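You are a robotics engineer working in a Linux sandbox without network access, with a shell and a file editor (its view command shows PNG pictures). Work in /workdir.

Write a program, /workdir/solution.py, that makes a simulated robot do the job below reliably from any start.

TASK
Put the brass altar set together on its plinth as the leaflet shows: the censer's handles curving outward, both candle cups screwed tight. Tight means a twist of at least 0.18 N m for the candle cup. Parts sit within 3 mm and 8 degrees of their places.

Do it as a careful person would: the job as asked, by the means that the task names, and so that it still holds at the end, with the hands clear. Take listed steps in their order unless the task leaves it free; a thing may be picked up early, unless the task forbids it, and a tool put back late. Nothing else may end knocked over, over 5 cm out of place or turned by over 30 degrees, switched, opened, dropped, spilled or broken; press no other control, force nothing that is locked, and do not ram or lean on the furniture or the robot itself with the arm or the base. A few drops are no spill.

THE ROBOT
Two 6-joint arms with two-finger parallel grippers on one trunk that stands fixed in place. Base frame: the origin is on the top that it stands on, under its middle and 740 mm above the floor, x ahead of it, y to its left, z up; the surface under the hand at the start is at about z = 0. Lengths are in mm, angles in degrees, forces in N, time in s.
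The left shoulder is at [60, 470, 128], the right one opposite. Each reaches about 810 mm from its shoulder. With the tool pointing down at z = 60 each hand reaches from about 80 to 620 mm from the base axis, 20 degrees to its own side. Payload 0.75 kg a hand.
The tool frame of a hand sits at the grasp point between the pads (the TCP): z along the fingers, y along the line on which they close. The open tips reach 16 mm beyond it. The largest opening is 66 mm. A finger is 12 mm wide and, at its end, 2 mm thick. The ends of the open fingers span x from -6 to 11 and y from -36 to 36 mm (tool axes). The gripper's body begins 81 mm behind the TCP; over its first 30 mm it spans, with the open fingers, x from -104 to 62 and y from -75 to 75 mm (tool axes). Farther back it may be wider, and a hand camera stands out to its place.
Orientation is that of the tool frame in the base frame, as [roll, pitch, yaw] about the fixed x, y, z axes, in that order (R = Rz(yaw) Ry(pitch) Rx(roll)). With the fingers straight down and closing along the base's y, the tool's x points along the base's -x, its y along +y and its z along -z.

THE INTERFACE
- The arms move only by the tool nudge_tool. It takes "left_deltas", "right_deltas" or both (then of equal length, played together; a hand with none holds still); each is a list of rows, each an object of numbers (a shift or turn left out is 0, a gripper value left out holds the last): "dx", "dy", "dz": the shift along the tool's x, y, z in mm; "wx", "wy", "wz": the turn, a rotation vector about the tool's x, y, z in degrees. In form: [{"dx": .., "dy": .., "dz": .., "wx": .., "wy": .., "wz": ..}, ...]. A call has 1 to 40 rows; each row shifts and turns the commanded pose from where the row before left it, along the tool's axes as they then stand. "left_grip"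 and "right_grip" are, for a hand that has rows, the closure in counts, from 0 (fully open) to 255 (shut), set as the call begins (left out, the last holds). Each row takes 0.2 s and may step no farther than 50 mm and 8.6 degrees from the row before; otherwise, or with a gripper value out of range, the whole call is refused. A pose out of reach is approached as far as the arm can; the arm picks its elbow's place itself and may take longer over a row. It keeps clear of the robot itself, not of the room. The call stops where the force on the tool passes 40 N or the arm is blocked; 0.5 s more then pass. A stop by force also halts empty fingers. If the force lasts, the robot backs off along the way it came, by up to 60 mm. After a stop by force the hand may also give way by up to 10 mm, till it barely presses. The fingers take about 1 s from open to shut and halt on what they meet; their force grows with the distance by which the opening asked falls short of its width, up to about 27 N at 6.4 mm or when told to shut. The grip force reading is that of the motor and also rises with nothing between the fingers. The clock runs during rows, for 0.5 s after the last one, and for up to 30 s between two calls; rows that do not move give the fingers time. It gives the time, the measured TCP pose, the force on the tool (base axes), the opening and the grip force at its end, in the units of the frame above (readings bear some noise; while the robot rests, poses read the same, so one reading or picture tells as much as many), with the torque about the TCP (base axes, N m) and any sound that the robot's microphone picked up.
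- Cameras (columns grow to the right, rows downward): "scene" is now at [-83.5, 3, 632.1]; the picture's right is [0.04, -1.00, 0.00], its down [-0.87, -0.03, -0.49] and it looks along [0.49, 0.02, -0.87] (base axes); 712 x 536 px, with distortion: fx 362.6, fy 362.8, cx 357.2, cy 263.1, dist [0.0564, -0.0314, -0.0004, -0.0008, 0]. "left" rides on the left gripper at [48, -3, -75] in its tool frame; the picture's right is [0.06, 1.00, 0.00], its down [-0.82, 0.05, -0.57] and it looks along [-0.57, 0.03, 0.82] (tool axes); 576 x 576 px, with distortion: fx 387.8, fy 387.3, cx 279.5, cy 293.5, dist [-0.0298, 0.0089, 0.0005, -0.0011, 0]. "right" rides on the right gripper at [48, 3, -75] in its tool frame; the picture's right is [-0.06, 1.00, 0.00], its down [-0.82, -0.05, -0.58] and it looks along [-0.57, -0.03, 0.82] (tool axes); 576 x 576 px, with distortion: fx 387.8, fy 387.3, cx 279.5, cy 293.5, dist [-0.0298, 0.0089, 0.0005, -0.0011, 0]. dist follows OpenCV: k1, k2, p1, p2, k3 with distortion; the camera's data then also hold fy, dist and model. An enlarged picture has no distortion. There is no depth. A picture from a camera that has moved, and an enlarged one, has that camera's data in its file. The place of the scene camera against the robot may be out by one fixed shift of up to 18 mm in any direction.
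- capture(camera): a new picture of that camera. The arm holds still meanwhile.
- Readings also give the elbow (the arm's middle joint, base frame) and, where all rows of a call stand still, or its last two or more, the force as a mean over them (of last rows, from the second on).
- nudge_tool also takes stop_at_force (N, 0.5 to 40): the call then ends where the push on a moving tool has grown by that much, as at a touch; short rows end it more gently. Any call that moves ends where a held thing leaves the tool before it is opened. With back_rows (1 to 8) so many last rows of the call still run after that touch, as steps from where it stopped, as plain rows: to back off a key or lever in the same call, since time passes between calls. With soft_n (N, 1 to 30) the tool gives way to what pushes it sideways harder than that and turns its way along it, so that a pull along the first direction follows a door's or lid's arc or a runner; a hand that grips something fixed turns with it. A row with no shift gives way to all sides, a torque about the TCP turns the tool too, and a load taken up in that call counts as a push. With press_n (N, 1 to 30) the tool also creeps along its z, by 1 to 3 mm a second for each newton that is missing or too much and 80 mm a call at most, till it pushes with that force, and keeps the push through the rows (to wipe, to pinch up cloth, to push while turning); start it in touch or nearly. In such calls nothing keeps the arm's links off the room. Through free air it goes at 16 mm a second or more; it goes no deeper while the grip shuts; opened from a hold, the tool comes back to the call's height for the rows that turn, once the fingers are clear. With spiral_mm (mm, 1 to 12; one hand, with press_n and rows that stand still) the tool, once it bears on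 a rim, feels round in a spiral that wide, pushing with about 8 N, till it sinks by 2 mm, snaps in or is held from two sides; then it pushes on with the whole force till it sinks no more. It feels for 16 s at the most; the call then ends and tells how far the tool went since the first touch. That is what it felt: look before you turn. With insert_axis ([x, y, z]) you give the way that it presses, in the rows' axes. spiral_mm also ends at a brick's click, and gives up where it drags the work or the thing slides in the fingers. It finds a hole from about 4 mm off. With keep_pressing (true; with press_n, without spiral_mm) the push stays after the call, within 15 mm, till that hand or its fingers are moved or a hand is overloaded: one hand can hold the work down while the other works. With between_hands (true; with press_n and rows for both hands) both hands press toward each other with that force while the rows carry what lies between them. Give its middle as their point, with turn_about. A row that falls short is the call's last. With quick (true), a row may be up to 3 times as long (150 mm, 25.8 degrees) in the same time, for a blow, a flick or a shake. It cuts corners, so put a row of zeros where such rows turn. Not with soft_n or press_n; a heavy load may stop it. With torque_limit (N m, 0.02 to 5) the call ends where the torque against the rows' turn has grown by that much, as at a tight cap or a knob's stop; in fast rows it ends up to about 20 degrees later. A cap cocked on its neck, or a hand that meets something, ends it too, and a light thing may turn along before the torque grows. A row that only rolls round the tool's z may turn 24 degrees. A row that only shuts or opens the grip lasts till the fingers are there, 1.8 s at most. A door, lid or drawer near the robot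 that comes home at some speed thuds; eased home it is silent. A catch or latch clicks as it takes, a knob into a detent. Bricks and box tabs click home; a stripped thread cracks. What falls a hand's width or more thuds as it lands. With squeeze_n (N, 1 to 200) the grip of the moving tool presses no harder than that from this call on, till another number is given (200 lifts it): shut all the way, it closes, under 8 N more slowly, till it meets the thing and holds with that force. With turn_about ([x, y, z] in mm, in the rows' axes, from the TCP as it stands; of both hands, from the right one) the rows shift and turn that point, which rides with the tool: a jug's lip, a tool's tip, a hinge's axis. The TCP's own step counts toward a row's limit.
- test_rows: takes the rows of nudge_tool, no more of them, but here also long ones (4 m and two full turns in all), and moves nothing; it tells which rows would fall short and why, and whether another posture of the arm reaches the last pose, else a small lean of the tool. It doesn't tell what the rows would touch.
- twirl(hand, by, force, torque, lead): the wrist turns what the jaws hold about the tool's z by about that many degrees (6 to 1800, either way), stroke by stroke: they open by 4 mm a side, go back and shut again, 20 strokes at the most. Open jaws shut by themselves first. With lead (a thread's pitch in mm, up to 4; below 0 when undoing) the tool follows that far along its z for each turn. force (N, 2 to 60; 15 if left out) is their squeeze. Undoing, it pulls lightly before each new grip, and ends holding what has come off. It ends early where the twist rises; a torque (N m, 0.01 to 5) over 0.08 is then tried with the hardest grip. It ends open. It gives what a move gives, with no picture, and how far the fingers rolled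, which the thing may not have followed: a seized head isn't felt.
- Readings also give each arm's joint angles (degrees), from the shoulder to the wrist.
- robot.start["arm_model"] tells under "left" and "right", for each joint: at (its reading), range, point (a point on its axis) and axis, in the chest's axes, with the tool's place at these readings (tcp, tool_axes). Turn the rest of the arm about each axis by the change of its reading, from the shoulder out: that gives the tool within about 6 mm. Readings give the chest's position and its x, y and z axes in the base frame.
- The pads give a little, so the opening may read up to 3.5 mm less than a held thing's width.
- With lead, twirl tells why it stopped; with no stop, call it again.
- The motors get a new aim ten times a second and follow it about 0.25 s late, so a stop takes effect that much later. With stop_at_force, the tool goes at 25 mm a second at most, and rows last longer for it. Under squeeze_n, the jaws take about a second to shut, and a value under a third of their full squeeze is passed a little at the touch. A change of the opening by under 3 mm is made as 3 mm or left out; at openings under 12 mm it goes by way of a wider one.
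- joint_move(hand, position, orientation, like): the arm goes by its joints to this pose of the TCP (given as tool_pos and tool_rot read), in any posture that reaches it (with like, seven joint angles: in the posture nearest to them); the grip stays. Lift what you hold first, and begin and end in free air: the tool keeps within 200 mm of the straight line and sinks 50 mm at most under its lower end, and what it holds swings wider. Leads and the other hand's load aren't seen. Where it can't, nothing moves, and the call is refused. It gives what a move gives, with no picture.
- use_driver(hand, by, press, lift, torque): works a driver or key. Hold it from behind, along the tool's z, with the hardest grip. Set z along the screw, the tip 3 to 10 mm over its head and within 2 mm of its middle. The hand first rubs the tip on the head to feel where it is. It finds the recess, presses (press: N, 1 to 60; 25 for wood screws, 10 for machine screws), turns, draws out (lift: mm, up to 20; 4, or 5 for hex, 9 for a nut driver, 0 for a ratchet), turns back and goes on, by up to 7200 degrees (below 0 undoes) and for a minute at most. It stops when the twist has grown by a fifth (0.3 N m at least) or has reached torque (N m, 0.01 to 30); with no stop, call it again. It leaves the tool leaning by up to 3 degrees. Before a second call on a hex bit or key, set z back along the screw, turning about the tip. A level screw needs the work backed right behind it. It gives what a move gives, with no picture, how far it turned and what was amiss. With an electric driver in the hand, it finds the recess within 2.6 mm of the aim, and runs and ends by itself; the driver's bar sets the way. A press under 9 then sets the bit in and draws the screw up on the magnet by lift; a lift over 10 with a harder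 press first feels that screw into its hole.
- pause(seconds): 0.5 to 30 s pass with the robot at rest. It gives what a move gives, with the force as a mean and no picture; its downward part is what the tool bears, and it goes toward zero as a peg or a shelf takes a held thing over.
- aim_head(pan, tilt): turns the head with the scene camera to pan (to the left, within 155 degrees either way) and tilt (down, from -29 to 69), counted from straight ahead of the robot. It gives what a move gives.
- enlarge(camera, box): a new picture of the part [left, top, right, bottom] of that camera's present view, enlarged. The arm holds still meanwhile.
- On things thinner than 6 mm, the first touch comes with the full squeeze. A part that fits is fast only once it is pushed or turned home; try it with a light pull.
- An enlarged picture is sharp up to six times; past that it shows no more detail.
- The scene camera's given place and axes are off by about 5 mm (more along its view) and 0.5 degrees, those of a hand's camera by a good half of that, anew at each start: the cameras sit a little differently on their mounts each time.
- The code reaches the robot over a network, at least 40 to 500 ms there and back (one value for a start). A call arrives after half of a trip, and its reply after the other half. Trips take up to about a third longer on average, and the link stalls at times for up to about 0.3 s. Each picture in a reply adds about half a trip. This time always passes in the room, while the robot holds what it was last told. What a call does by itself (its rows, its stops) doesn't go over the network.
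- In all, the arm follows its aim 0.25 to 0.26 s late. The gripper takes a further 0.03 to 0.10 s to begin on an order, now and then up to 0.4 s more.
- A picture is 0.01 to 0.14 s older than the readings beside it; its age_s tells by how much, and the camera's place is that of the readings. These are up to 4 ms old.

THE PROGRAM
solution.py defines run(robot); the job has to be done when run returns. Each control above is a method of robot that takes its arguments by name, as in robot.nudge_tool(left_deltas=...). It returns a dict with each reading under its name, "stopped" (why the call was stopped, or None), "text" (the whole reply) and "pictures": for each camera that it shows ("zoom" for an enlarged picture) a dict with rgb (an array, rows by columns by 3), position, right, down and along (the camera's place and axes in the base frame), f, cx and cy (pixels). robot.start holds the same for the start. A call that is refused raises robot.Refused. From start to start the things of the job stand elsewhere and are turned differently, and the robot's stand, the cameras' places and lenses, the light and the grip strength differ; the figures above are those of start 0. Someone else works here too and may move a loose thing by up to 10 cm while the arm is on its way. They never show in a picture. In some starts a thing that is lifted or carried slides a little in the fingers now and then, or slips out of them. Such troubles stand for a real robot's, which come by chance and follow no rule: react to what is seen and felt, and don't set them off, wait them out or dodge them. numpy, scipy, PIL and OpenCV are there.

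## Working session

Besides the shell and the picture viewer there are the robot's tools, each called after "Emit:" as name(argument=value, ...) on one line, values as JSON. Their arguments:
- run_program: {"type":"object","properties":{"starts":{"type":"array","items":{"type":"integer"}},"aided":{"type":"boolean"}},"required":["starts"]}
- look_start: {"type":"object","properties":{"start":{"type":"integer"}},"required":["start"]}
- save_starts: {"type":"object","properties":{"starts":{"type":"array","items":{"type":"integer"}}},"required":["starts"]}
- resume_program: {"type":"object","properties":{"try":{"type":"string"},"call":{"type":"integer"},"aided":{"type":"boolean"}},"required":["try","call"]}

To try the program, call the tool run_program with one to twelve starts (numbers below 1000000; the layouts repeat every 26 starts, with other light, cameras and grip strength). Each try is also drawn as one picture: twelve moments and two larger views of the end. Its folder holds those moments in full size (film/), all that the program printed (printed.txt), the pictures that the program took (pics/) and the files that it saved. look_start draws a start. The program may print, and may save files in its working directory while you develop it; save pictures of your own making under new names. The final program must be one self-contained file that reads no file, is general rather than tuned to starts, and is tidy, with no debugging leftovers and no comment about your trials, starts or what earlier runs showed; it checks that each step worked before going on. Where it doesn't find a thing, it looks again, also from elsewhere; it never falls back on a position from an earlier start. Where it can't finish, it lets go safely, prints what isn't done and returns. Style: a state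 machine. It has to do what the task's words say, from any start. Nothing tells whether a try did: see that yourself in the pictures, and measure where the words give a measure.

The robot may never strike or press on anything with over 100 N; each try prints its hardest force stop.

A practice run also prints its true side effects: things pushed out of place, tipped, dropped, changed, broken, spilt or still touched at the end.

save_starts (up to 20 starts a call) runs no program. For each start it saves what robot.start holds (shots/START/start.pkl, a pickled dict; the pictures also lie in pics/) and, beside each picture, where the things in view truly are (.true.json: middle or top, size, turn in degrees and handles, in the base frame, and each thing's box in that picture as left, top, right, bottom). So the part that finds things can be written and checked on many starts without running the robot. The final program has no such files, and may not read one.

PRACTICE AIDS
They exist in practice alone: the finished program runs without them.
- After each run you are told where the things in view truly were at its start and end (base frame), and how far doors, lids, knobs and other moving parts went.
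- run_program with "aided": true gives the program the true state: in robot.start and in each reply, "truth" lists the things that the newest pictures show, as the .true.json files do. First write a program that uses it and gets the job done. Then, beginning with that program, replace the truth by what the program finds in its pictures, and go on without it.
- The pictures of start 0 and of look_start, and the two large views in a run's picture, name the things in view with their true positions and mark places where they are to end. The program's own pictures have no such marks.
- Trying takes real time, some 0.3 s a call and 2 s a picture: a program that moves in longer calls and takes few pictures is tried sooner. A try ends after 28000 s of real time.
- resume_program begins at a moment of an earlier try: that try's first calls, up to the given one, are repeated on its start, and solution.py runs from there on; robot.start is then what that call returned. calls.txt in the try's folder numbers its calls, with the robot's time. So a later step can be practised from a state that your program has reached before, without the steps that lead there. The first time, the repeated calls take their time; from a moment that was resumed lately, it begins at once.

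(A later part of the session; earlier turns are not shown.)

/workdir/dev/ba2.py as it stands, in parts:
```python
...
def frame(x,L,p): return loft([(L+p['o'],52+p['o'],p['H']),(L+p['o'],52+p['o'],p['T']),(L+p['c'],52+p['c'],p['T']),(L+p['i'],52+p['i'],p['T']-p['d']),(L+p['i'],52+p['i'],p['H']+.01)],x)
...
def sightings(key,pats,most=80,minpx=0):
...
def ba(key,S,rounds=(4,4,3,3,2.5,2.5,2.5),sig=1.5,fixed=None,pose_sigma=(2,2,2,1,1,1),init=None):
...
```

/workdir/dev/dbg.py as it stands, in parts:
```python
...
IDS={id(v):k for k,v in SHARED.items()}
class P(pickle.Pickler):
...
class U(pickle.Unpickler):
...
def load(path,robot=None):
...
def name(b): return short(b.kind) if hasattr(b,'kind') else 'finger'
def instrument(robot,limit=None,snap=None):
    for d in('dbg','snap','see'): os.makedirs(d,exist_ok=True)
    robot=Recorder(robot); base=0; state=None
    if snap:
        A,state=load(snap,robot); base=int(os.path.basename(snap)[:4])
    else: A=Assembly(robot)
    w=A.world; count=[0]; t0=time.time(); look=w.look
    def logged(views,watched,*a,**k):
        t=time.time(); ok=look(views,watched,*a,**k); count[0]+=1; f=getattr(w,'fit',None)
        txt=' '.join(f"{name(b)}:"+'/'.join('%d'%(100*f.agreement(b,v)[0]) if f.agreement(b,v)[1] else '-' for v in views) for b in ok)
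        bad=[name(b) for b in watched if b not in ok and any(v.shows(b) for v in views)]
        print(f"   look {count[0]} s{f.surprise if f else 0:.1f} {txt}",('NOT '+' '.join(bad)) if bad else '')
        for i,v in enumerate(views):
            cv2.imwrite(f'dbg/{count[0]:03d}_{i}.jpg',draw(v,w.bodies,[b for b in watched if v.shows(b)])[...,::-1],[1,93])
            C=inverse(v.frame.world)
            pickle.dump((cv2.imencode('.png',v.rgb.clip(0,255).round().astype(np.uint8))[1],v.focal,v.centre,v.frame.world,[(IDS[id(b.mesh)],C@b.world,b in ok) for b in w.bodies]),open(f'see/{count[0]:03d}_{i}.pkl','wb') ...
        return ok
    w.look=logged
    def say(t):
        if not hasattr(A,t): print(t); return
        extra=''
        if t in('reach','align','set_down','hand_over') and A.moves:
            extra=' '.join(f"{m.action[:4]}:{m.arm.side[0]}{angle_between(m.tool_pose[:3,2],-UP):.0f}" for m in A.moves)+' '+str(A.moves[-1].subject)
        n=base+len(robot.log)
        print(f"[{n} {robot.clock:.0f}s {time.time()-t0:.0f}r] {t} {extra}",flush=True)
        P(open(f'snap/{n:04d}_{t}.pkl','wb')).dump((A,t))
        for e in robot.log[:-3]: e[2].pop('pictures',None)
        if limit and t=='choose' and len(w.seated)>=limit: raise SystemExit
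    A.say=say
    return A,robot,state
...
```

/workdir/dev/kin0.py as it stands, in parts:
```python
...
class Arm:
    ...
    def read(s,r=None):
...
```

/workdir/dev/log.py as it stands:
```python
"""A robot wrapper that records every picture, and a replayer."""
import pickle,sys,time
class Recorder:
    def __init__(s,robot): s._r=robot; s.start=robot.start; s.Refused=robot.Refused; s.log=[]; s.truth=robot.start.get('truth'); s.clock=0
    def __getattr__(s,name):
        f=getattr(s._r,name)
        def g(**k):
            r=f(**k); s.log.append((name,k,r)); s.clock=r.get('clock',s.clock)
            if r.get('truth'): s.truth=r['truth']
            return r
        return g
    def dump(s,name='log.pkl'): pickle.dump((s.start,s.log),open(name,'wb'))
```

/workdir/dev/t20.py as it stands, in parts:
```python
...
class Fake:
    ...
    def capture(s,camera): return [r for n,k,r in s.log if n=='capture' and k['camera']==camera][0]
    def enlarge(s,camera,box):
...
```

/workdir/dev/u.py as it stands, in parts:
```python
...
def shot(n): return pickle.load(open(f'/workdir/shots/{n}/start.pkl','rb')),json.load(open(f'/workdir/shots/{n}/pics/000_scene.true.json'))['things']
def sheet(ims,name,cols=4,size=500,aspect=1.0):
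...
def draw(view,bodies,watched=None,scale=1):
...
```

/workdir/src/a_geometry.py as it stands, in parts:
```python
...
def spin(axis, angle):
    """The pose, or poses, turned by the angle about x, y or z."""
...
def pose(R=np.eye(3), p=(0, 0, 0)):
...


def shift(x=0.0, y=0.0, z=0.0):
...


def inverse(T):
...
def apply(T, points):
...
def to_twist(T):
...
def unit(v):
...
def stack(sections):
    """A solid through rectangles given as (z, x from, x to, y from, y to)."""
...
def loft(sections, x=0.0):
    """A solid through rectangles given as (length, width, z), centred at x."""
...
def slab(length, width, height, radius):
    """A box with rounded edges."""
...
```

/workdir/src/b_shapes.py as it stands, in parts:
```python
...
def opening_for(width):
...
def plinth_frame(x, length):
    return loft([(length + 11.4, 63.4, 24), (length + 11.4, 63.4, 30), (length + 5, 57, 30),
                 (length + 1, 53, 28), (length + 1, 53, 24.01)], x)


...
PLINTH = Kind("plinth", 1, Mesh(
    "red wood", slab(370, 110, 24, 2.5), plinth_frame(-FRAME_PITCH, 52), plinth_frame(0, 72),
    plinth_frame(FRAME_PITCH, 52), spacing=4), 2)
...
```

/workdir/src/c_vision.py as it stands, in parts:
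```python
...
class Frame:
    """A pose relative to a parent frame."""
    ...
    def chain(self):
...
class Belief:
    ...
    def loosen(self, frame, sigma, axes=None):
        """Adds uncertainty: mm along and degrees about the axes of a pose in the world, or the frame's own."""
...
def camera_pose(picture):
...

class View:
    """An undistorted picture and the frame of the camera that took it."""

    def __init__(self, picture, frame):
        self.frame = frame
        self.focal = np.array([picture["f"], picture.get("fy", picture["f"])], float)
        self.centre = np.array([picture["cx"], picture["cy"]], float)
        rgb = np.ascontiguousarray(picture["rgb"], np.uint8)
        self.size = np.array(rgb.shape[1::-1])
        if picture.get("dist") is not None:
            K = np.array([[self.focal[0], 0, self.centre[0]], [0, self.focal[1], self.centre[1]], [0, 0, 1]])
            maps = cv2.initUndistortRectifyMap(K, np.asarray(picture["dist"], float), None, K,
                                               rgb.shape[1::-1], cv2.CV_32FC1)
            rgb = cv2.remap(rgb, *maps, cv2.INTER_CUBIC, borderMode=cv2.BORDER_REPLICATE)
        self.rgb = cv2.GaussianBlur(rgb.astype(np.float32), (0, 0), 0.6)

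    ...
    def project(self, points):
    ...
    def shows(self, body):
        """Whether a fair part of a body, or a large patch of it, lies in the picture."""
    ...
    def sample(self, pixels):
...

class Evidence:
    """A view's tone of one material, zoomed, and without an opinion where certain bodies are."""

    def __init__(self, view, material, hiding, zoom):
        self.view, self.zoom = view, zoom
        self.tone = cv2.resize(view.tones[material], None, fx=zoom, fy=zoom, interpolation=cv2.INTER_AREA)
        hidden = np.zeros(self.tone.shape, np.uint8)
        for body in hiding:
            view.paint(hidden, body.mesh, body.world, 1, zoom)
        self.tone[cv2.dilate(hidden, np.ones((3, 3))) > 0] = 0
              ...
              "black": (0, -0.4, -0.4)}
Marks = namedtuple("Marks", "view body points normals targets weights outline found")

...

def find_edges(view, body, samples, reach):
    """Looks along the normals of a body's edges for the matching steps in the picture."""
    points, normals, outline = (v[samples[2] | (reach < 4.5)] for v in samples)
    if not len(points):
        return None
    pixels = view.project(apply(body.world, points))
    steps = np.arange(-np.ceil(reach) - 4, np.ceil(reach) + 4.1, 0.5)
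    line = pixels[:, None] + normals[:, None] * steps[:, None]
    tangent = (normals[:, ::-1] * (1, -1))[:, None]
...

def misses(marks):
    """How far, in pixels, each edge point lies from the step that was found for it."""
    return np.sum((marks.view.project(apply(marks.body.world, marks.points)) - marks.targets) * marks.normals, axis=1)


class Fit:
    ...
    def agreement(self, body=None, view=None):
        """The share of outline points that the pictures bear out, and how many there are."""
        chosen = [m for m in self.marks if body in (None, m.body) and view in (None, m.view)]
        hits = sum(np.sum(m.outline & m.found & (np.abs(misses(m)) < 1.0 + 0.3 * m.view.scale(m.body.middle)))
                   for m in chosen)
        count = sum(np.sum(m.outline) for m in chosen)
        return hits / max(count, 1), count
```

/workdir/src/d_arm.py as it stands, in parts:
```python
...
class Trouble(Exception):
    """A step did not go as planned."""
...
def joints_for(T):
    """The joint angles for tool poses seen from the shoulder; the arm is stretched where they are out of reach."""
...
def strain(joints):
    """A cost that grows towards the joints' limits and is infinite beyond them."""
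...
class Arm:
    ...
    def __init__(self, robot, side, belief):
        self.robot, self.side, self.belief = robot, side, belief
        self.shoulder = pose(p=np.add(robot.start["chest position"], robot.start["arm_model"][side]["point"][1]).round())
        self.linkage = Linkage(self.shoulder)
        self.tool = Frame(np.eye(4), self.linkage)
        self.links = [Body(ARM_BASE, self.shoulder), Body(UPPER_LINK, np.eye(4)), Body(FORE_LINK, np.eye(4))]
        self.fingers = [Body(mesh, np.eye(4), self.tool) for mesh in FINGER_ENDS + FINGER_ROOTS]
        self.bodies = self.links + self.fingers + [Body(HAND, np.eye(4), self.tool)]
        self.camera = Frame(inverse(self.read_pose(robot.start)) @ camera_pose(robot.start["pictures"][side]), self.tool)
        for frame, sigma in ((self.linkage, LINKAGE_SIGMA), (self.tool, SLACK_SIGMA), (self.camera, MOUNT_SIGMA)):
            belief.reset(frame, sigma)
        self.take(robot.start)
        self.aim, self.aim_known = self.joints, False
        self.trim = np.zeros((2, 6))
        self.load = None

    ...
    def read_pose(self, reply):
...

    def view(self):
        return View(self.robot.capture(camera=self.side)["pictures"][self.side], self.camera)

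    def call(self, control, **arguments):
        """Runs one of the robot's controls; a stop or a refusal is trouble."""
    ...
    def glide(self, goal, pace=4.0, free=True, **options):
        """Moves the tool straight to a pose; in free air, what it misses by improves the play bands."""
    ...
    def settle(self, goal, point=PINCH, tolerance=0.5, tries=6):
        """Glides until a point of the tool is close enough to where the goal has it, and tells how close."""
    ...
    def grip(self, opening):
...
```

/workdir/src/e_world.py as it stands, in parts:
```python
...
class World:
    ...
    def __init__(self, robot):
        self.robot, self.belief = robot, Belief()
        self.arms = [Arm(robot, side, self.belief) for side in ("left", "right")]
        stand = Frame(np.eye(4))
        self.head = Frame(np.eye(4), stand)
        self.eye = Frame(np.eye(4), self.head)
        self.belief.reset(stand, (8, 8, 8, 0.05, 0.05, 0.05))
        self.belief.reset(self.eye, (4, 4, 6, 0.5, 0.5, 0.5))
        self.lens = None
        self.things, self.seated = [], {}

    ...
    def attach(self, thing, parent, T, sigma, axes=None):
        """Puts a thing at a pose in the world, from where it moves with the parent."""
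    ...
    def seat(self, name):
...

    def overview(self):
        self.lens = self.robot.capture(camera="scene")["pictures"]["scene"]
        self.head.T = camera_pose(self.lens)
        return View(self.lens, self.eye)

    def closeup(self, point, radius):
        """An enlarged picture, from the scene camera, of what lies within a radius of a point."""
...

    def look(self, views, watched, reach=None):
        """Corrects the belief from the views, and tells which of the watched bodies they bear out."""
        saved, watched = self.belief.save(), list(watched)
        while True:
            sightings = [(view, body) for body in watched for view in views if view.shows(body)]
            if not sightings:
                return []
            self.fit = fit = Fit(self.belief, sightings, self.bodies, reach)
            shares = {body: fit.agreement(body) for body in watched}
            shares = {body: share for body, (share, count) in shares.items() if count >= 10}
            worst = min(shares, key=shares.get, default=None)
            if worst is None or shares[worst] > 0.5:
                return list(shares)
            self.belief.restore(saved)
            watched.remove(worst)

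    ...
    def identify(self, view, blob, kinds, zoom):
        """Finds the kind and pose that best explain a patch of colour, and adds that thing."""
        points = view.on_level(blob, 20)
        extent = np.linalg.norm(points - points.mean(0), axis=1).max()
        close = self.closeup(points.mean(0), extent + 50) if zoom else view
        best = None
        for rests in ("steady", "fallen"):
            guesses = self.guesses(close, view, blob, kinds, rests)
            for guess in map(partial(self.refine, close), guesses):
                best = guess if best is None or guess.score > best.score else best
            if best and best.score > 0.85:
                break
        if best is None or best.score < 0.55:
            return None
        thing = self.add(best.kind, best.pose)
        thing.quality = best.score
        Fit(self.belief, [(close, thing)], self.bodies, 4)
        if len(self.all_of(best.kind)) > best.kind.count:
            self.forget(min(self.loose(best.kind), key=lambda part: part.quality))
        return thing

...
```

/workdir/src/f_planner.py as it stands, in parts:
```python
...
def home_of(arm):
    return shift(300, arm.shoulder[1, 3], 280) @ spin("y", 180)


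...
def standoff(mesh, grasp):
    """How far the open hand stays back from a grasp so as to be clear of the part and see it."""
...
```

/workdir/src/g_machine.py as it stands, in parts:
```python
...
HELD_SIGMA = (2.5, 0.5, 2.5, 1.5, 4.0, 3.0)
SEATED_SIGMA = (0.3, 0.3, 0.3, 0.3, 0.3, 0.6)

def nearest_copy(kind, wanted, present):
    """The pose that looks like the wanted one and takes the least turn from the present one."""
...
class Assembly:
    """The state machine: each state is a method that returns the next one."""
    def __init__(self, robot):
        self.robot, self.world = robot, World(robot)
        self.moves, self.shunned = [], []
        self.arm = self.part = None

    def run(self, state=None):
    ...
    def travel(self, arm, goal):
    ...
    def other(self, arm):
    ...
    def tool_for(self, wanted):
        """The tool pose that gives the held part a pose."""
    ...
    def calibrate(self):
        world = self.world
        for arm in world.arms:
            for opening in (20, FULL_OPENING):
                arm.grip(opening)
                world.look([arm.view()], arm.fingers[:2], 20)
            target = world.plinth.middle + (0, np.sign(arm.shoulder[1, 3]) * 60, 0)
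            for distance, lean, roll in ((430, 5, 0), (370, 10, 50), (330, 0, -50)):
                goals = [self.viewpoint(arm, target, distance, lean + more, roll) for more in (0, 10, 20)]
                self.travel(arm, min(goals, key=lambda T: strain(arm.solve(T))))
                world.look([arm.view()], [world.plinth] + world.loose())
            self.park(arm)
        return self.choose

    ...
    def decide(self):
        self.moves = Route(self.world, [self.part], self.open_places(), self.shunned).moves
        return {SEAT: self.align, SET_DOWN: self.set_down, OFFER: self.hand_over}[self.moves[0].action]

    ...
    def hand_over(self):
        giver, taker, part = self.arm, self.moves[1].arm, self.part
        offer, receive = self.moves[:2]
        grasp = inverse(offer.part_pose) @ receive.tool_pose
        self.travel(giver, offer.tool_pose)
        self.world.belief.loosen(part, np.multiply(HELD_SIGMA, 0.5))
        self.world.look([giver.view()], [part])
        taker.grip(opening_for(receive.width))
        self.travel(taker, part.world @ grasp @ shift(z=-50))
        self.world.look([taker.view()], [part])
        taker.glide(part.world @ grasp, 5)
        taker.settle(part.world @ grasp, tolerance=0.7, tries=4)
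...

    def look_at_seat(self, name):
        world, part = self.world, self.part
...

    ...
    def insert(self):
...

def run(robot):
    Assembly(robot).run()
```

```bash
cd /workdir; python - <<'E'
def sub(f,*pairs):
    s=open(f).read()
    for a,b in zip(pairs[::2],pairs[1::2]):
        assert s.count(a)==1,(f,a,s.count(a))
        s=s.replace(a,b)
    open(f,'w').write(s)
open('dev/ed.py','w').write('''def sub(f,*pairs):
    f='/workdir/'+f if '/' in f else __import__('glob').glob('/workdir/src/'+f+'_*.py')[0]
    s=open(f).read()
    for a,b in zip(pairs[::2],pairs[1::2]):
        assert s.count(a)==1,(f,a,s.count(a))
        s=s.replace(a,b)
    open(f,'w').write(s)
def between(f,a,b,new):
    f='/workdir/'+f if '/' in f else __import__('glob').glob('/workdir/src/'+f+'_*.py')[0]
    s=open(f).read(); assert s.count(a)==1,(a,s.count(a)); i=s.index(a); j=s.index(b,i) if b else len(s)
    open(f,'w').write(s[:i]+new+s[j:])
''')
import sys; sys.path.insert(0,'dev')
from ed import *
sub('b','''    return loft([(length + 11.4, 63.4, 24), (length + 11.4, 63.4, 30), (length + 5, 57, 30),
                 (length + 1, 53, 28), (length + 1, 53, 24.01)], x)''','''    return loft([(length + 11.3, 63.3, 24), (length + 11.3, 63.3, 30), (length + 4.2, 56.2, 30),
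                 (length + 1.2, 53.2, 28.5), (length + 1.2, 53.2, 24.01)], x)''','slab(370, 110, 24, 2.5)','slab(370, 110, 24, 4.2)')
sub('c','''class Evidence:
''','''class Camera(Frame):
    """The frame of one of the robot's cameras, and its pictures."""

    def __init__(self, robot, name, T, parent):
        super().__init__(T, parent)
        self.robot, self.name = robot, name
        lens = robot.start["pictures"][name]
        self.matrix, self.distortion = lens_matrix(lens), np.asarray(lens.get("dist", np.zeros(5)), float)
        self.size = np.array(lens["rgb"].shape[1::-1])

    def view(self):
        return View(self.robot.capture(camera=self.name)["pictures"][self.name], self)

    def closeup(self, point, radius):
        """An enlarged view of what lies within a radius of a point."""
        seen = np.maximum(apply(inverse(self.world), point), (-np.inf, -np.inf, 1.0))
        flat = np.clip(seen / seen[2], -1.2, 1.2)
        middle = cv2.projectPoints(flat[None], np.zeros(3), np.zeros(3), self.matrix, self.distortion)[0].ravel()
        half = np.clip(radius * self.matrix[0, 0] * np.linalg.norm(flat) / seen[2], 48, self.size.min() / 2 - 1)
        middle = np.clip(middle, half, self.size - half)
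        box = [int(v) for v in np.r_[middle - half, middle + half]]
        return View(self.robot.enlarge(camera=self.name, box=box)["pictures"]["zoom"], self)


class Evidence:
''','''class View:
''','''def lens_matrix(picture):
    return np.array([[picture["f"], 0, picture["cx"]], [0, picture.get("fy", picture["f"]), picture["cy"]], [0, 0, 1.0]])


class View:
''','''        self.frame = frame
        self.focal = np.array([picture["f"], picture.get("fy", picture["f"])], float)
        self.centre = np.array([picture["cx"], picture["cy"]], float)
''','''        K = lens_matrix(picture)
        self.frame, self.focal, self.centre = frame, K.diagonal()[:2], K[:2, 2]
''','''            K = np.array([[self.focal[0], 0, self.centre[0]], [0, self.focal[1], self.centre[1]], [0, 0, 1]])
''','')
between('c','def find_edges(','def misses(','''def agreed_offsets(strength, offsets, normals, reach):
    """The offsets along the normals that come from the one shift which lays most edges on steps."""
    line = np.linspace(-reach, reach, 2 * int(min(2 * reach, 12)) + 1)
    shifts = np.stack(np.meshgrid(line, line), axis=-1).reshape(-1, 2)
    columns = np.clip(np.round((normals @ shifts.T - offsets[0]) * 2), 0, len(offsets) - 1).astype(int)
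    scores = np.take_along_axis(strength, columns, axis=1).sum(0)
    return normals @ shifts[np.argmax(scores * (1 - 0.15 * np.sum(shifts ** 2, axis=1) / reach ** 2))]


def find_edges(view, body, samples, reach):
    """Looks along the normals of a body's edges for the matching steps in the picture."""
    points, normals, outline = samples
    if not len(points):
        return None
    material, scale = body.mesh.material, view.scale(apply(body.world, points.mean(0)))
    pixels = view.project(apply(body.world, points))
    steps = np.arange(-np.ceil(reach) - 4, np.ceil(reach) + 4.1, 0.5)
    line = pixels[:, None] + normals[:, None] * steps[:, None]
    tangent = (normals[:, ::-1] * (1, -1))[:, None]
    colours = sum(view.sample(line + tangent * t) for t in (-1.5, 0, 1.5)) / 3
    logs = np.log(colours + 12)
    ratio = logs @ np.array(STANDS_OUT[material], np.float32)
    drop = (ratio[:, :-6] - ratio[:, 6:]) / 0.22
    change = np.linalg.norm(logs[:, :-4] - logs[:, 4:], axis=2)[:, 1:-1] / 0.22
    strength = np.maximum(np.where(outline[:, None], drop, change), 0)
    offsets = steps[3:-3]
    blur = 0.4 ** 2 + (scale * np.where(outline, OUTLINE_BLUR.get(material, 0.15), 0.15)) ** 2
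    trust = np.where(outline, 1.0, 0.4) / blur
    apart = offsets - agreed_offsets(np.sqrt(strength) * np.sqrt(trust[:, None]), offsets, normals, reach)[:, None]
    peak = np.zeros(strength.shape, bool)
    peak[:, 1:-1] = (strength[:, 1:-1] >= strength[:, :-2]) & (strength[:, 1:-1] > strength[:, 2:])
    window = np.where(outline, np.maximum(0.7 * reach, 4 * np.sqrt(blur)), 2.0)[:, None]
    score = np.tanh(strength / 1.5) * np.exp(-0.5 * (apart / window) ** 2) * peak * (np.abs(apart) <= window)
    best, rows = score.argmax(1), np.arange(len(points))
    found = (score[rows, best] > 0) & (strength[rows, best] > 0.55)

    # The edge lies where the colour changes fastest; a parabola gives the fraction of a pixel.
    patch = colours[rows[:, None], np.clip(best[:, None] + 3 + np.arange(-5, 6), 0, len(steps) - 1)]
    slope = np.einsum("nkc,nc->nk", patch[:, 2:] - patch[:, :-2], unit(patch[:, 8] - patch[:, 2]))
    top = slope[:, 2:-2].argmax(1) + 2
    before, middle, after = (slope[rows, top + d] for d in (-1, 0, 1))
    fraction = np.clip(0.5 * (before - after) / np.minimum(before - 2 * middle + after, -1e-6), -1, 1)
    offset = offsets[best] + 0.5 * (top - 4 + fraction)

    # Neighbouring points share their errors, so the outline and the inner edges count as a limited number of them.
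    weights = found * np.tanh(strength[rows, best] / 1.5) * (outline | (reach < 10))
    weights *= trust / (1 + np.where(outline, weights[outline].sum(), weights[~outline].sum()) / 30)
    return Marks(view, body, points, normals, pixels + normals * offset[:, None], weights, outline, found)


''')
sub('c','''Marks = namedtuple''','''# Rounded, varnished edges mirror the table, which blurs the outline by so many millimetres.
OUTLINE_BLUR = {"red wood": 0.6, "light wood": 0.4}
Marks = namedtuple''',"1.0 + 0.3 * m.view.scale(m.body.middle)))\n                   for m in chosen)",
"1.0 + m.view.scale(m.body.middle) *\n                                                 2 * OUTLINE_BLUR.get(m.body.mesh.material, 0.15))) for m in chosen)")
sub('d','''        self.camera = Frame(inverse(self.read_pose(robot.start)) @ camera_pose(robot.start["pictures"][side]), self.tool)
''','''        mount = inverse(self.read_pose(robot.start)) @ camera_pose(robot.start["pictures"][side])
        self.camera = Camera(robot, side, mount, self.tool)
''','''    def view(self):
        return View(self.robot.capture(camera=self.side)["pictures"][self.side], self.camera)

''','')
sub('e','self.eye = Frame(np.eye(4), self.head)','self.eye = Camera(robot, "scene", np.eye(4), self.head)','        self.lens = None\n','','self.closeup(points','self.eye.closeup(points')
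between('e','    def overview(self):','    def look(self','''    def overview(self):
        picture = self.robot.capture(camera="scene")["pictures"]["scene"]
        self.head.T = camera_pose(picture)
        return View(picture, self.eye)

''')
sub('f','''    return shift(300, arm.shoulder[1, 3], 280) @ spin("y", 180)
''','''    """Where an idle hand waits: out of the way, with its camera on the middle of the table."""
    y = arm.shoulder[1, 3]
    return shift(300, y, 280) @ spin("z", -78 * np.sign(y)) @ spin("y", 168)
''')
s=open('src/g_machine.py').read().replace('arm.view()','arm.camera.view()').replace('giver.view()','giver.camera.view()').replace('taker.view()','taker.camera.view()')
open('src/g_machine.py','w').write(s)
E
cd dev; cat > t23.py <<'E'
from ba2 import *
S=sightings('plinth',['012'])
p=ba('plinth',S,rounds=(9,9,7,4,4,3,3,2.5,2.5,2.5),fixed=['P','H'],init=dict(r=4,o=12,c=4.5,i=1.5,d=1.5))
ims=[draw(v,B,[b],1) for v,b,B,_ in S]
sheet(ims[1::2],'/tmp/x.png',4,480,1)
from g_machine import *
for y in(470,-470):
    A=type('A',(),dict(shoulder=pose(p=(60,y,128)))); j=joints_for(inverse(A.shoulder)@home_of(A)); print(j,strain(j))
E
python t23.py
```

```text
plinth 16 median miss 0.161 mm L=370.21(0.35) W=110.30(0.27) r=5.33(0.37) o=11.59(0.10) c=4.36(0.12) i=1.34(0.10) d=1.58(0.11) T=29.84(0.09) M=71.96(0.16)
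[  9.96 -22.78 103.62 -12.13  98.54  86.09] 0.0
[ -9.96 -22.78 103.62  12.13  98.54 -86.09] 0.0
```

View /tmp/x.png

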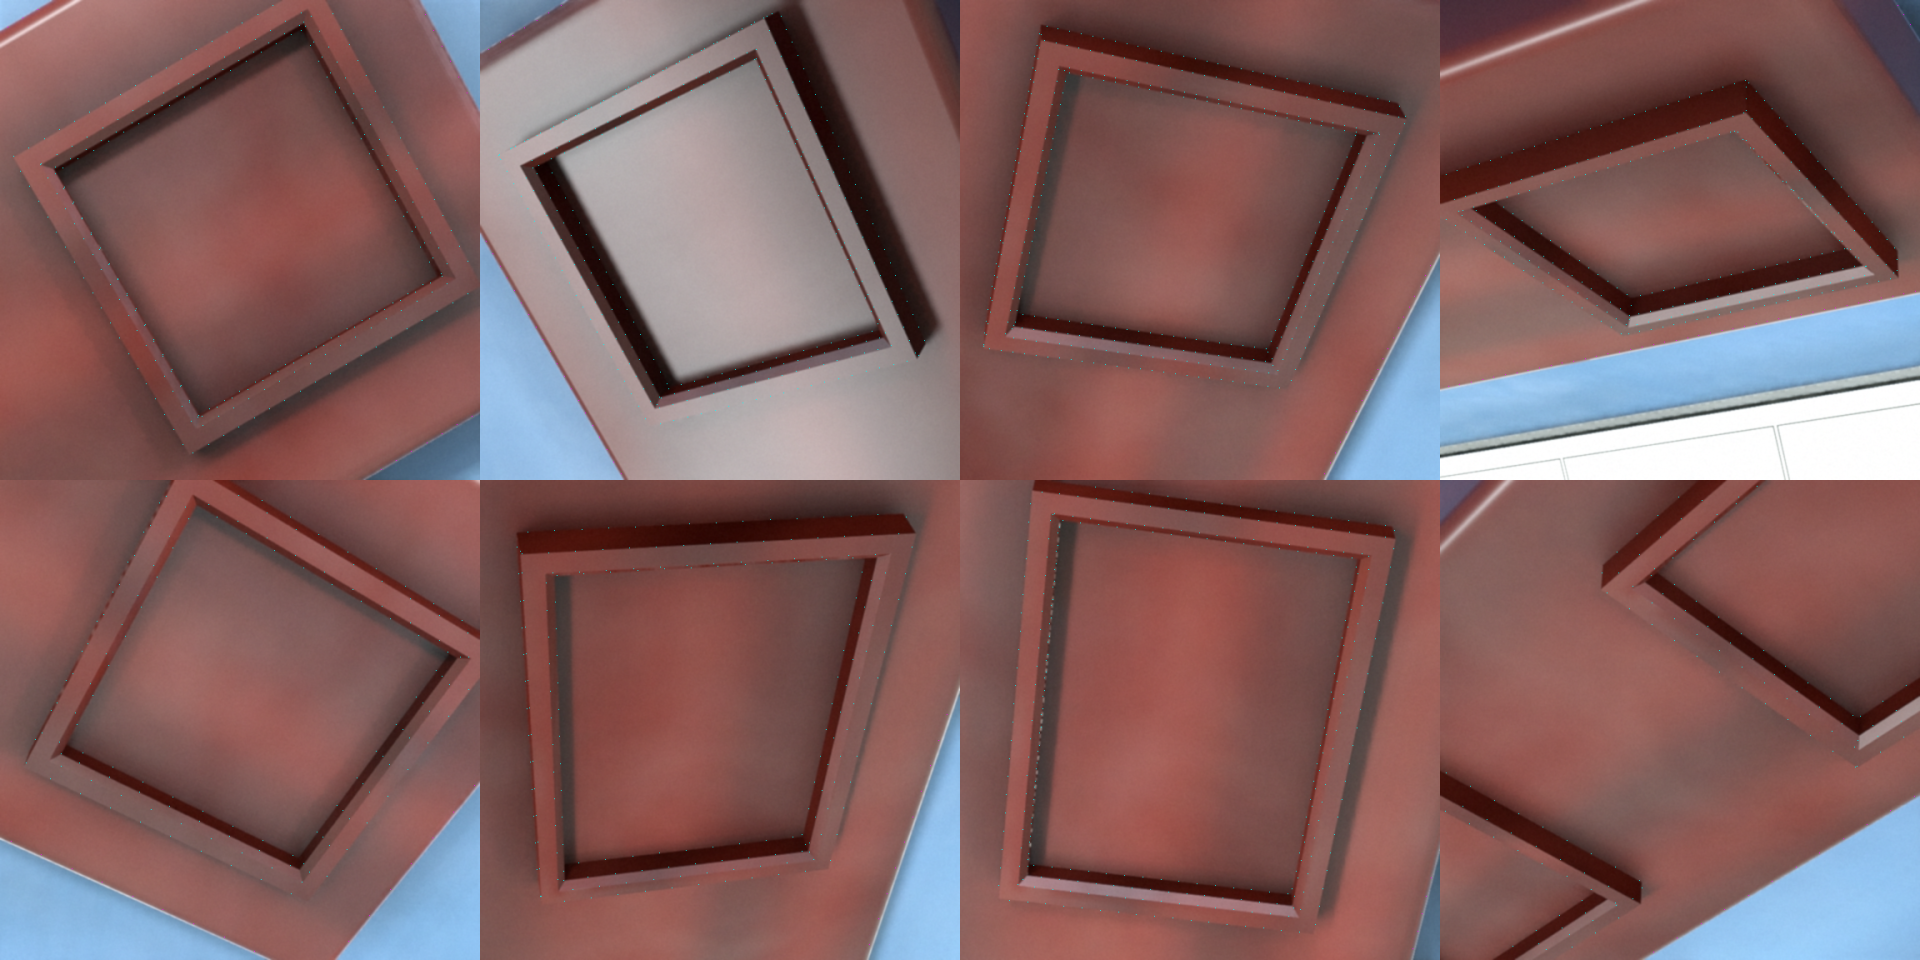

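```bash
cd /workdir; python - <<'E'
import sys; sys.path.insert(0,'dev')
from ed import *
sub('b','slab(370, 110, 24, 4.2)','slab(370, 110, 24, 5)')
between('g','    def look_at_seat(self, name):','def run(robot):','''    def look_at_seat(self, name, part, height):
        """Looks from three sides at a part near a place, and tells how far it is from its seat."""
        world, bearer = self.world, self.world.bearer(name)
        for thing in bearer.chain():
            world.belief.loosen(thing, RATTLE_SIGMA if thing.parent else NUDGE_SIGMA)
        point = world.seat(name)[:3, 3] + UP * (height + min(part.mesh.middle[2], 20) / 2)
        radius = max(part.mesh.radius + 15, 60)
        views = [self.arm.camera.view()] + [c.closeup(point, radius) for c in (world.eye, self.other(self.arm).camera)]
        seen = world.look(views, {part: 0, **dict.fromkeys(bearer.chain())})
        if part not in seen:
            raise Trouble(f"the {part.kind.name} is not where it should be")
        return self.offset(name, part)

    def offset(self, name, part):
        """The shift and the turn of a part from its seat."""
        return to_twist(inverse(nearest_copy(part.kind, self.world.seat(name), part.world)) @ part.world)

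    def tool_over(self, name, height):
        """The tool pose that holds the part at a height over its seat, a little aside if the middle keeps failing."""
        aside = 0.55 * np.sqrt(max(self.attempts - 1, 0)) * np.exp(2.4j * self.attempts)
        return self.tool_for(self.world.seat(name) @ shift(aside.real, aside.imag, height))

    def carry(self):
        move = self.moves[0]
        self.travel(self.arm, shift(z=PLACES[move.subject].depth + HOVER) @ move.tool_pose)
        self.world.belief.loosen(self.part, HELD_SIGMA)
        self.attempts = 0
        return self.align

    def align(self):
        name = self.moves[0].subject
        depth = PLACES[name].depth
        for _ in range(5):
            self.world.belief.loosen(self.part, np.multiply(HELD_SIGMA, 0.2))
            before = self.offset(name, self.part)
            after = self.look_at_seat(name, self.part, before[2])
            near = after[2] < depth + 9 and np.abs(after - before).max() < 1.5
            self.arm.settle(self.tool_over(name, depth + (3.5 if near else 6)), self.part.T[:3, 3], 0.4 if near else 1.0)
            if near:
                return self.insert
        raise Trouble(f"the {self.part.kind.name} does not keep still")

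    def lower(self, tool_at, depth):
        """Lowers the held part until it gets no further; tool_at gives the tool's pose for a height of the part."""
        arm, stalls = self.arm, 0
        height = (arm.pose - tool_at(0))[2, 3]
        while stalls < 2 and height > -2:
            step = 10 if 12 < height < depth - 8 and not stalls else 5
            arm.glide(tool_at(max(height - step, -3)), 2.5, free=False)
            last, height = height, (arm.pose - tool_at(0))[2, 3]
            stalls = stalls + 1 if last - height < 0.5 else 0

    def insert(self):
        name = self.moves[0].subject
        depth = PLACES[name].depth
        self.lower(partial(self.tool_over, name), depth)
        self.world.belief.loosen(self.part, np.multiply(HELD_SIGMA, 0.4))
        height = self.look_at_seat(name, self.part, self.offset(name, self.part)[2])[2]
        self.attempts += 1
        if height < min(depth - 3.5, 2.5) or height < depth - 4 and self.attempts > 2:
            return self.release
        if self.attempts > 12:
            raise Trouble(f"the {self.part.kind.name} does not go in")
        if height < depth - 4:
            self.arm.glide(self.tool_over(name, height + 1.5), free=False)
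            return self.insert
        self.arm.glide(shift(z=depth + 5 - height) @ self.arm.pose, free=False)
        return self.align

    def release(self):
        world, arm, part, move = self.world, self.arm, self.part, self.moves[0]
        name = move.subject
        arm.glide(shift(z=0.5) @ arm.pose, free=False)
        arm.grip(opening_for(move.width))
        arm.load = None
        world.attach(part, world.bearer(name), nearest_copy(part.kind, world.seat(name), part.world), RELEASED_SIGMA)
        arm.glide(arm.pose @ shift(z=-standoff(part.mesh, inverse(part.world) @ arm.pose)), 6)
        offset = self.look_at_seat(name, part, 0)
        world.seated[name] = part
        return self.choose


''')
sub('g','SEAT: self.align','SEAT: self.carry','SEATED_SIGMA = (0.3, 0.3, 0.3, 0.3, 0.3, 0.6)','''RELEASED_SIGMA = (1.0, 1.0, 2.0, 1.5, 1.5, 2.0)
RATTLE_SIGMA = (0.3, 0.3, 0.03, 0.05, 0.05, 0.5)
NUDGE_SIGMA = (0.4, 0.4, 0.0, 0.0, 0.0, 0.1)''','self.arm = self.part = None','self.arm = self.part = None\n        self.attempts = 0')
between('dev/dbg.py','    def logged(','    def say(t):','''    def logged(views,watched,*a,**k):
        watched=list(watched); count[0]+=1
        P(open(f'see/{count[0]:03d}.prior','wb')).dump((w,[(v.frame,cv2.imencode('.png',v.rgb.clip(0,255).round().astype(np.uint8))[1].tobytes(),v.focal,v.centre) for v in views],watched,a))
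        t=time.time(); ok=look(views,watched,*a,**k); f=getattr(w,'fit',None)
        txt=' '.join(f"{name(b)}:"+'/'.join('%d'%(100*f.agreement(b,v)[0]) if f.agreement(b,v)[1] else '-' for v in views) for b in ok)
        bad=[name(b) for b in watched if b not in ok and any(v.shows(b) for v in views)]
        print(f"   look {count[0]} s{f.surprise if f else 0:.1f} {txt}",('NOT '+' '.join(bad)) if bad else '')
        for i,v in enumerate(views):
            cv2.imwrite(f'dbg/{count[0]:03d}_{i}.jpg',draw(v,w.bodies,[b for b in watched if v.shows(b)])[...,::-1],[1,93])
        pickle.dump([[(IDS[id(b.mesh)],inverse(v.frame.world)@b.world,b in ok) for b in w.bodies] for v in views],open(f'see/{count[0]:03d}.post','wb'))
        return ok
    w.look=logged
''')
sub('dev/dbg.py',"if t in('reach','align',","if t in('reach','carry',","def instrument(",'''def mkview(frame,png,focal,centre):
    v=View.__new__(View); v.rgb=cv2.imdecode(np.frombuffer(png,np.uint8),1).astype(np.float32); v.focal,v.centre,v.frame=focal,centre,frame; v.size=np.array(v.rgb.shape[1::-1]); return v
def prior(run,n=None):
    f=run if n is None else sorted(glob.glob(f'/workdir/runs/{run}*'))[0]+'/see/%03d.prior'%n
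    w,views,watched,a=U(open(f,'rb')).load(); vars(w).pop('look',None)
    return w,[mkview(*v) for v in views],watched,a
def f1(v): return '['+' '.join('%.1f'%x for x in np.ravel(v))+']'
_seat=Assembly.look_at_seat
def seat_logged(s,*a,**k):
    o=_seat(s,*a,**k); print('      offset',f1(o)); return o
Assembly.look_at_seat=seat_logged
_glide=Arm.glide
def glide_logged(s,goal,pace=4.,free=True,**k):
    a=s.pose; _glide(s,goal,pace,free,**k); p=s.load.T[:3,3] if s.load else PINCH
    if not free: print('      push',f1(apply(goal,p)-apply(a,p)),'miss',f1(apply(s.pose,p)-apply(goal,p)),'F',f1(s.reply[s.side+'_force']))
Arm.glide=glide_logged
def instrument(''')
E
cat > solution.py <<'E'
import sys; sys.path.insert(0,'/workdir/dev')
import dbg
def run(robot): dbg.run(robot,quiet=3)
E
```

```text
(no output)
```

Emit:
run_program(starts=[0])

```text
start 0: the program crashed; ended at 0 s after 0 calls; force stops 0; side effects: none; picture: runs/013_start0/film.png
truly, at the start (base frame, mm): altar plinth middle [420.0, 100.0, 15.0], turned -90.0 degrees; censer stand middle [151.0, 304.0, 19.0], turned 72.0 degrees; censer bowl middle [212.0, 77.0, 36.0], turned 46.0 degrees; censer lid middle [416.0, 400.0, 31.0], turned -174.0 degrees; censer handle middle [522.0, -101.0, 6.0], turned 143.0 degrees; candlestick foot middle [538.0, 372.0, 55.0], turned -16.0 degrees; candlestick stem middle [325.0, 80.0, 28.0], turned 75.0 degrees; drip dish middle [69.0, 273.0, 8.0], turned -179.0 degrees; censer handle middle [112.0, -69.0, 6.0], turned 169.0 degrees; candlestick foot middle [265.0, -203.0, 55.0], turned 44.0 degrees; candlestick stem middle [273.0, -77.0, 28.0], turned 18.0 degrees; drip dish middle [257.0, -318.0, 8.0], turned -73.0 degrees; candle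 cup middle [340.0, 326.0, 13.0], turned -150.0 degrees; candle cup middle [389.0, -239.0, 13.0], turned -123.0 degrees; handle block middle [465.0, -180.0, 12.0], turned -90.0 degrees; altar set leaflet middle [659.0, 61.0, 133.0], turned -90.0 degrees
truly, at the end (base frame, mm): altar plinth middle [420.0, 100.0, 15.0], turned -90.0 degrees; censer stand middle [151.0, 304.0, 19.0], turned 72.0 degrees; censer bowl middle [212.0, 77.0, 36.0], turned 46.0 degrees; censer lid middle [416.0, 400.0, 31.0], turned -174.0 degrees; censer handle middle [522.0, -101.0, 6.0], turned 143.0 degrees; candlestick foot middle [538.0, 372.0, 55.0], turned -16.0 degrees; candlestick stem middle [325.0, 80.0, 28.0], turned 75.0 degrees; drip dish middle [69.0, 273.0, 8.0], turned -179.0 degrees; censer handle middle [112.0, -69.0, 6.0], turned 169.0 degrees; candlestick foot middle [265.0, -203.0, 55.0], turned 44.0 degrees; candlestick stem middle [273.0, -77.0, 28.0], turned 18.0 degrees; drip dish middle [257.0, -318.0, 8.0], turned -73.0 degrees; candle cup middle [340.0, 326.0, 13.0], turned -150.0 degrees; candle cup middle [389.0, -239.0, 13.0], turned -123.0 degrees; handle block middle [465.0, -180.0, 12.0], turned -90.0 degrees; altar set leaflet middle [659.0, 61.0, 133.0], turned -90.0 degrees
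Traceback (most recent call last):
  File "solution.py", line 3, in run
    def run(robot): dbg.run(robot,quiet=3)
                    ~~~~~~~^^^^^^^^^^^^^^^
  File "/workdir/dev/dbg.py", line 77, in run
    A,robot,state=instrument(robot,limit,glob.glob('/workdir/runs/'+snap)[0] if snap else None)
                  ~~~~~~~~~~^^^^^^^^^^^^^^^^^^^^^^^^^^^^^^^^^^^^^^^^^^^^^^^^^^^^^^^^^^^^^^^^^^^
  File "/workdir/dev/dbg.py", line 49, in instrument
    else: A=Assembly(robot)
            ~~~~~~~~^^^^^^^
  File "/workdir/src/g_machine.py", line 24, in __init__
    self.robot, self.world = robot, World(robot)
                                    ~~~~~^^^^^^^
  File "/workdir/src/e_world.py", line 34, in __init__
    self.arms = [Arm(robot, side, self.belief) for side in ("left", "right")]
                 ~~~^^^^^^^^^^^^^^^^^^^^^^^^^^
  File "/workdir/src/d_arm.py", line 104, in __init__
    belief.reset(frame, sigma)
    ~~~~~~~~~~~~^^^^^^^^^^^^^^
  File "/workdir/src/c_vision.py", line 50, in reset
    self.slots[frame] = np.arange(frame.size) + len(self.covariance)
                        ~~~~~~~~~^^^^^^^^^^^^
ValueError: The truth value of an array with more than one element is ambiguous. Use a.any() or a.all()
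```

```bash
cd /workdir; python - <<'E'
import sys; sys.path.insert(0,'dev')
from ed import *
sub('c','''        self.size = np.array(lens["rgb"].shape[1::-1])''','''        self.resolution = np.array(lens["rgb"].shape[1::-1])''','48, self.size.min() / 2 - 1)','48, self.resolution.min() / 2 - 1)','np.clip(middle, half, self.size - half)','np.clip(middle, half, self.resolution - half)')
E
cat > dev/lint.py <<'E'
"""Finds undefined globals and attributes that are never set."""
import sys,ast,glob,builtins,re
src=''.join(re.sub(r'^from [a-z]_\w+ import \*\n','',open(f).read(),flags=re.M) for f in sorted(glob.glob('/workdir/src/*.py')))
t=ast.parse(src); defined=set(dir(builtins)); attrs=set()
for n in ast.walk(t):
    if isinstance(n,(ast.FunctionDef,ast.ClassDef)): defined.add(n.name); attrs.add(n.name)
    elif isinstance(n,ast.arg): defined.add(n.arg)
    elif isinstance(n,ast.Name) and isinstance(n.ctx,ast.Store): defined.add(n.id); attrs.add(n.id)
    elif isinstance(n,ast.alias): defined.add((n.asname or n.name))
    elif isinstance(n,ast.ExceptHandler) and n.name: defined.add(n.name)
    elif isinstance(n,ast.Attribute) and isinstance(n.ctx,ast.Store): attrs.add(n.attr)
used={n.id for n in ast.walk(t) if isinstance(n,ast.Name) and isinstance(n.ctx,ast.Load)}|{n.attr for n in ast.walk(t) if isinstance(n,ast.Attribute) and isinstance(n.ctx,ast.Load)}
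print('undefined',{n.id for n in ast.walk(t) if isinstance(n,ast.Name)}-defined)
own=lambda v:isinstance(v,ast.Name) and v.id in('self','world','arm','giver','taker','part','view','thing') or isinstance(v,ast.Attribute) and v.attr in('world','arm','belief','part','kind','mesh') and not(v.attr=='world' and not(isinstance(v.value,ast.Name) and v.value.id=='self'))
print('no attr',{n.attr for n in ast.walk(t) if isinstance(n,ast.Attribute) and own(n.value)}-attrs)
print('unused',[n.name for n in ast.walk(t) if isinstance(n,(ast.FunctionDef,ast.ClassDef)) and n.name not in used and n.name[0]!='_'],[x.id for n in t.body if isinstance(n,ast.Assign) for x in ast.walk(n) if isinstance(x,ast.Name) and isinstance(x.ctx,ast.Store) and x.id not in used])
print('long',[l[:40] for l in src.split('\n') if len(l)>125] if len(sys.argv)>1 else '')
from dbg import *
R=type('R',(),dict(start=shot(0)[0])); Assembly(R)
E
cd dev; python lint.py
```

```text
undefined set()
no attr set()
unused ['about', 'doubt'] []
long 
```

Emit:
run_program(starts=[0])

```text
start 0: the program ran to its end; ended at 959 s after 533 calls; force stops 0; side effects: brass cup1 is still touched; picture: runs/014_start0/film.png
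truly, at the start (base frame, mm): altar plinth middle [420.0, 100.0, 15.0], turned -90.0 degrees; censer stand middle [151.0, 304.0, 19.0], turned 72.0 degrees; censer bowl middle [212.0, 77.0, 36.0], turned 46.0 degrees; censer lid middle [416.0, 400.0, 31.0], turned -174.0 degrees; censer handle middle [522.0, -101.0, 6.0], turned 143.0 degrees; candlestick foot middle [538.0, 372.0, 55.0], turned -16.0 degrees; candlestick stem middle [325.0, 80.0, 28.0], turned 75.0 degrees; drip dish middle [69.0, 273.0, 8.0], turned -179.0 degrees; censer handle middle [112.0, -69.0, 6.0], turned 169.0 degrees; candlestick foot middle [265.0, -203.0, 55.0], turned 44.0 degrees; candlestick stem middle [273.0, -77.0, 28.0], turned 18.0 degrees; drip dish middle [257.0, -318.0, 8.0], turned -73.0 degrees; candle cup middle [340.0, 326.0, 13.0], turned -150.0 degrees; candle cup middle [389.0, -239.0, 13.0], turned -123.0 degrees; handle block middle [465.0, -180.0, 12.0], turned -90.0 degrees; altar set leaflet middle [659.0, 61.0, 133.0], turned -90.0 degrees
truly, at the end (base frame, mm): altar plinth middle [420.0, 100.0, 15.0], turned -90.0 degrees; censer stand middle [420.0, 100.0, 43.0], turned 90.0 degrees; censer bowl middle [420.0, 100.0, 86.0], turned -90.0 degrees; censer lid middle [421.0, 99.0, 146.0], turned 90.0 degrees; censer handle middle [420.0, 29.0, 122.0], turned -90.0 degrees; candlestick foot middle [419.0, 234.0, 79.0], turned -90.0 degrees; candlestick stem middle [419.0, 234.0, 86.0], turned -127.0 degrees; drip dish middle [419.0, 234.0, 122.0], turned 0.0 degrees; censer handle middle [421.0, 170.0, 122.0], turned 90.0 degrees; candlestick foot middle [420.0, -35.0, 79.0], turned 0.0 degrees; candlestick stem middle [420.0, -35.0, 86.0], turned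 23.0 degrees; drip dish middle [420.0, -35.0, 122.0], turned 77.0 degrees; candle cup middle [419.0, 235.0, 157.0], turned -136.0 degrees; candle cup middle [389.0, -239.0, 13.0], turned -123.0 degrees; altar set leaflet middle [659.0, 61.0, 133.0], turned -90.0 degrees; handle block middle [465.0, -180.0, 12.0], turned -90.0 degrees
  File "/workdir/src/g_machine.py", line 183, in look_at_seat
    raise Trouble(f"the {part.kind.name} is not where it should be")
d_arm.Trouble: the candle cup is not where it should be
```

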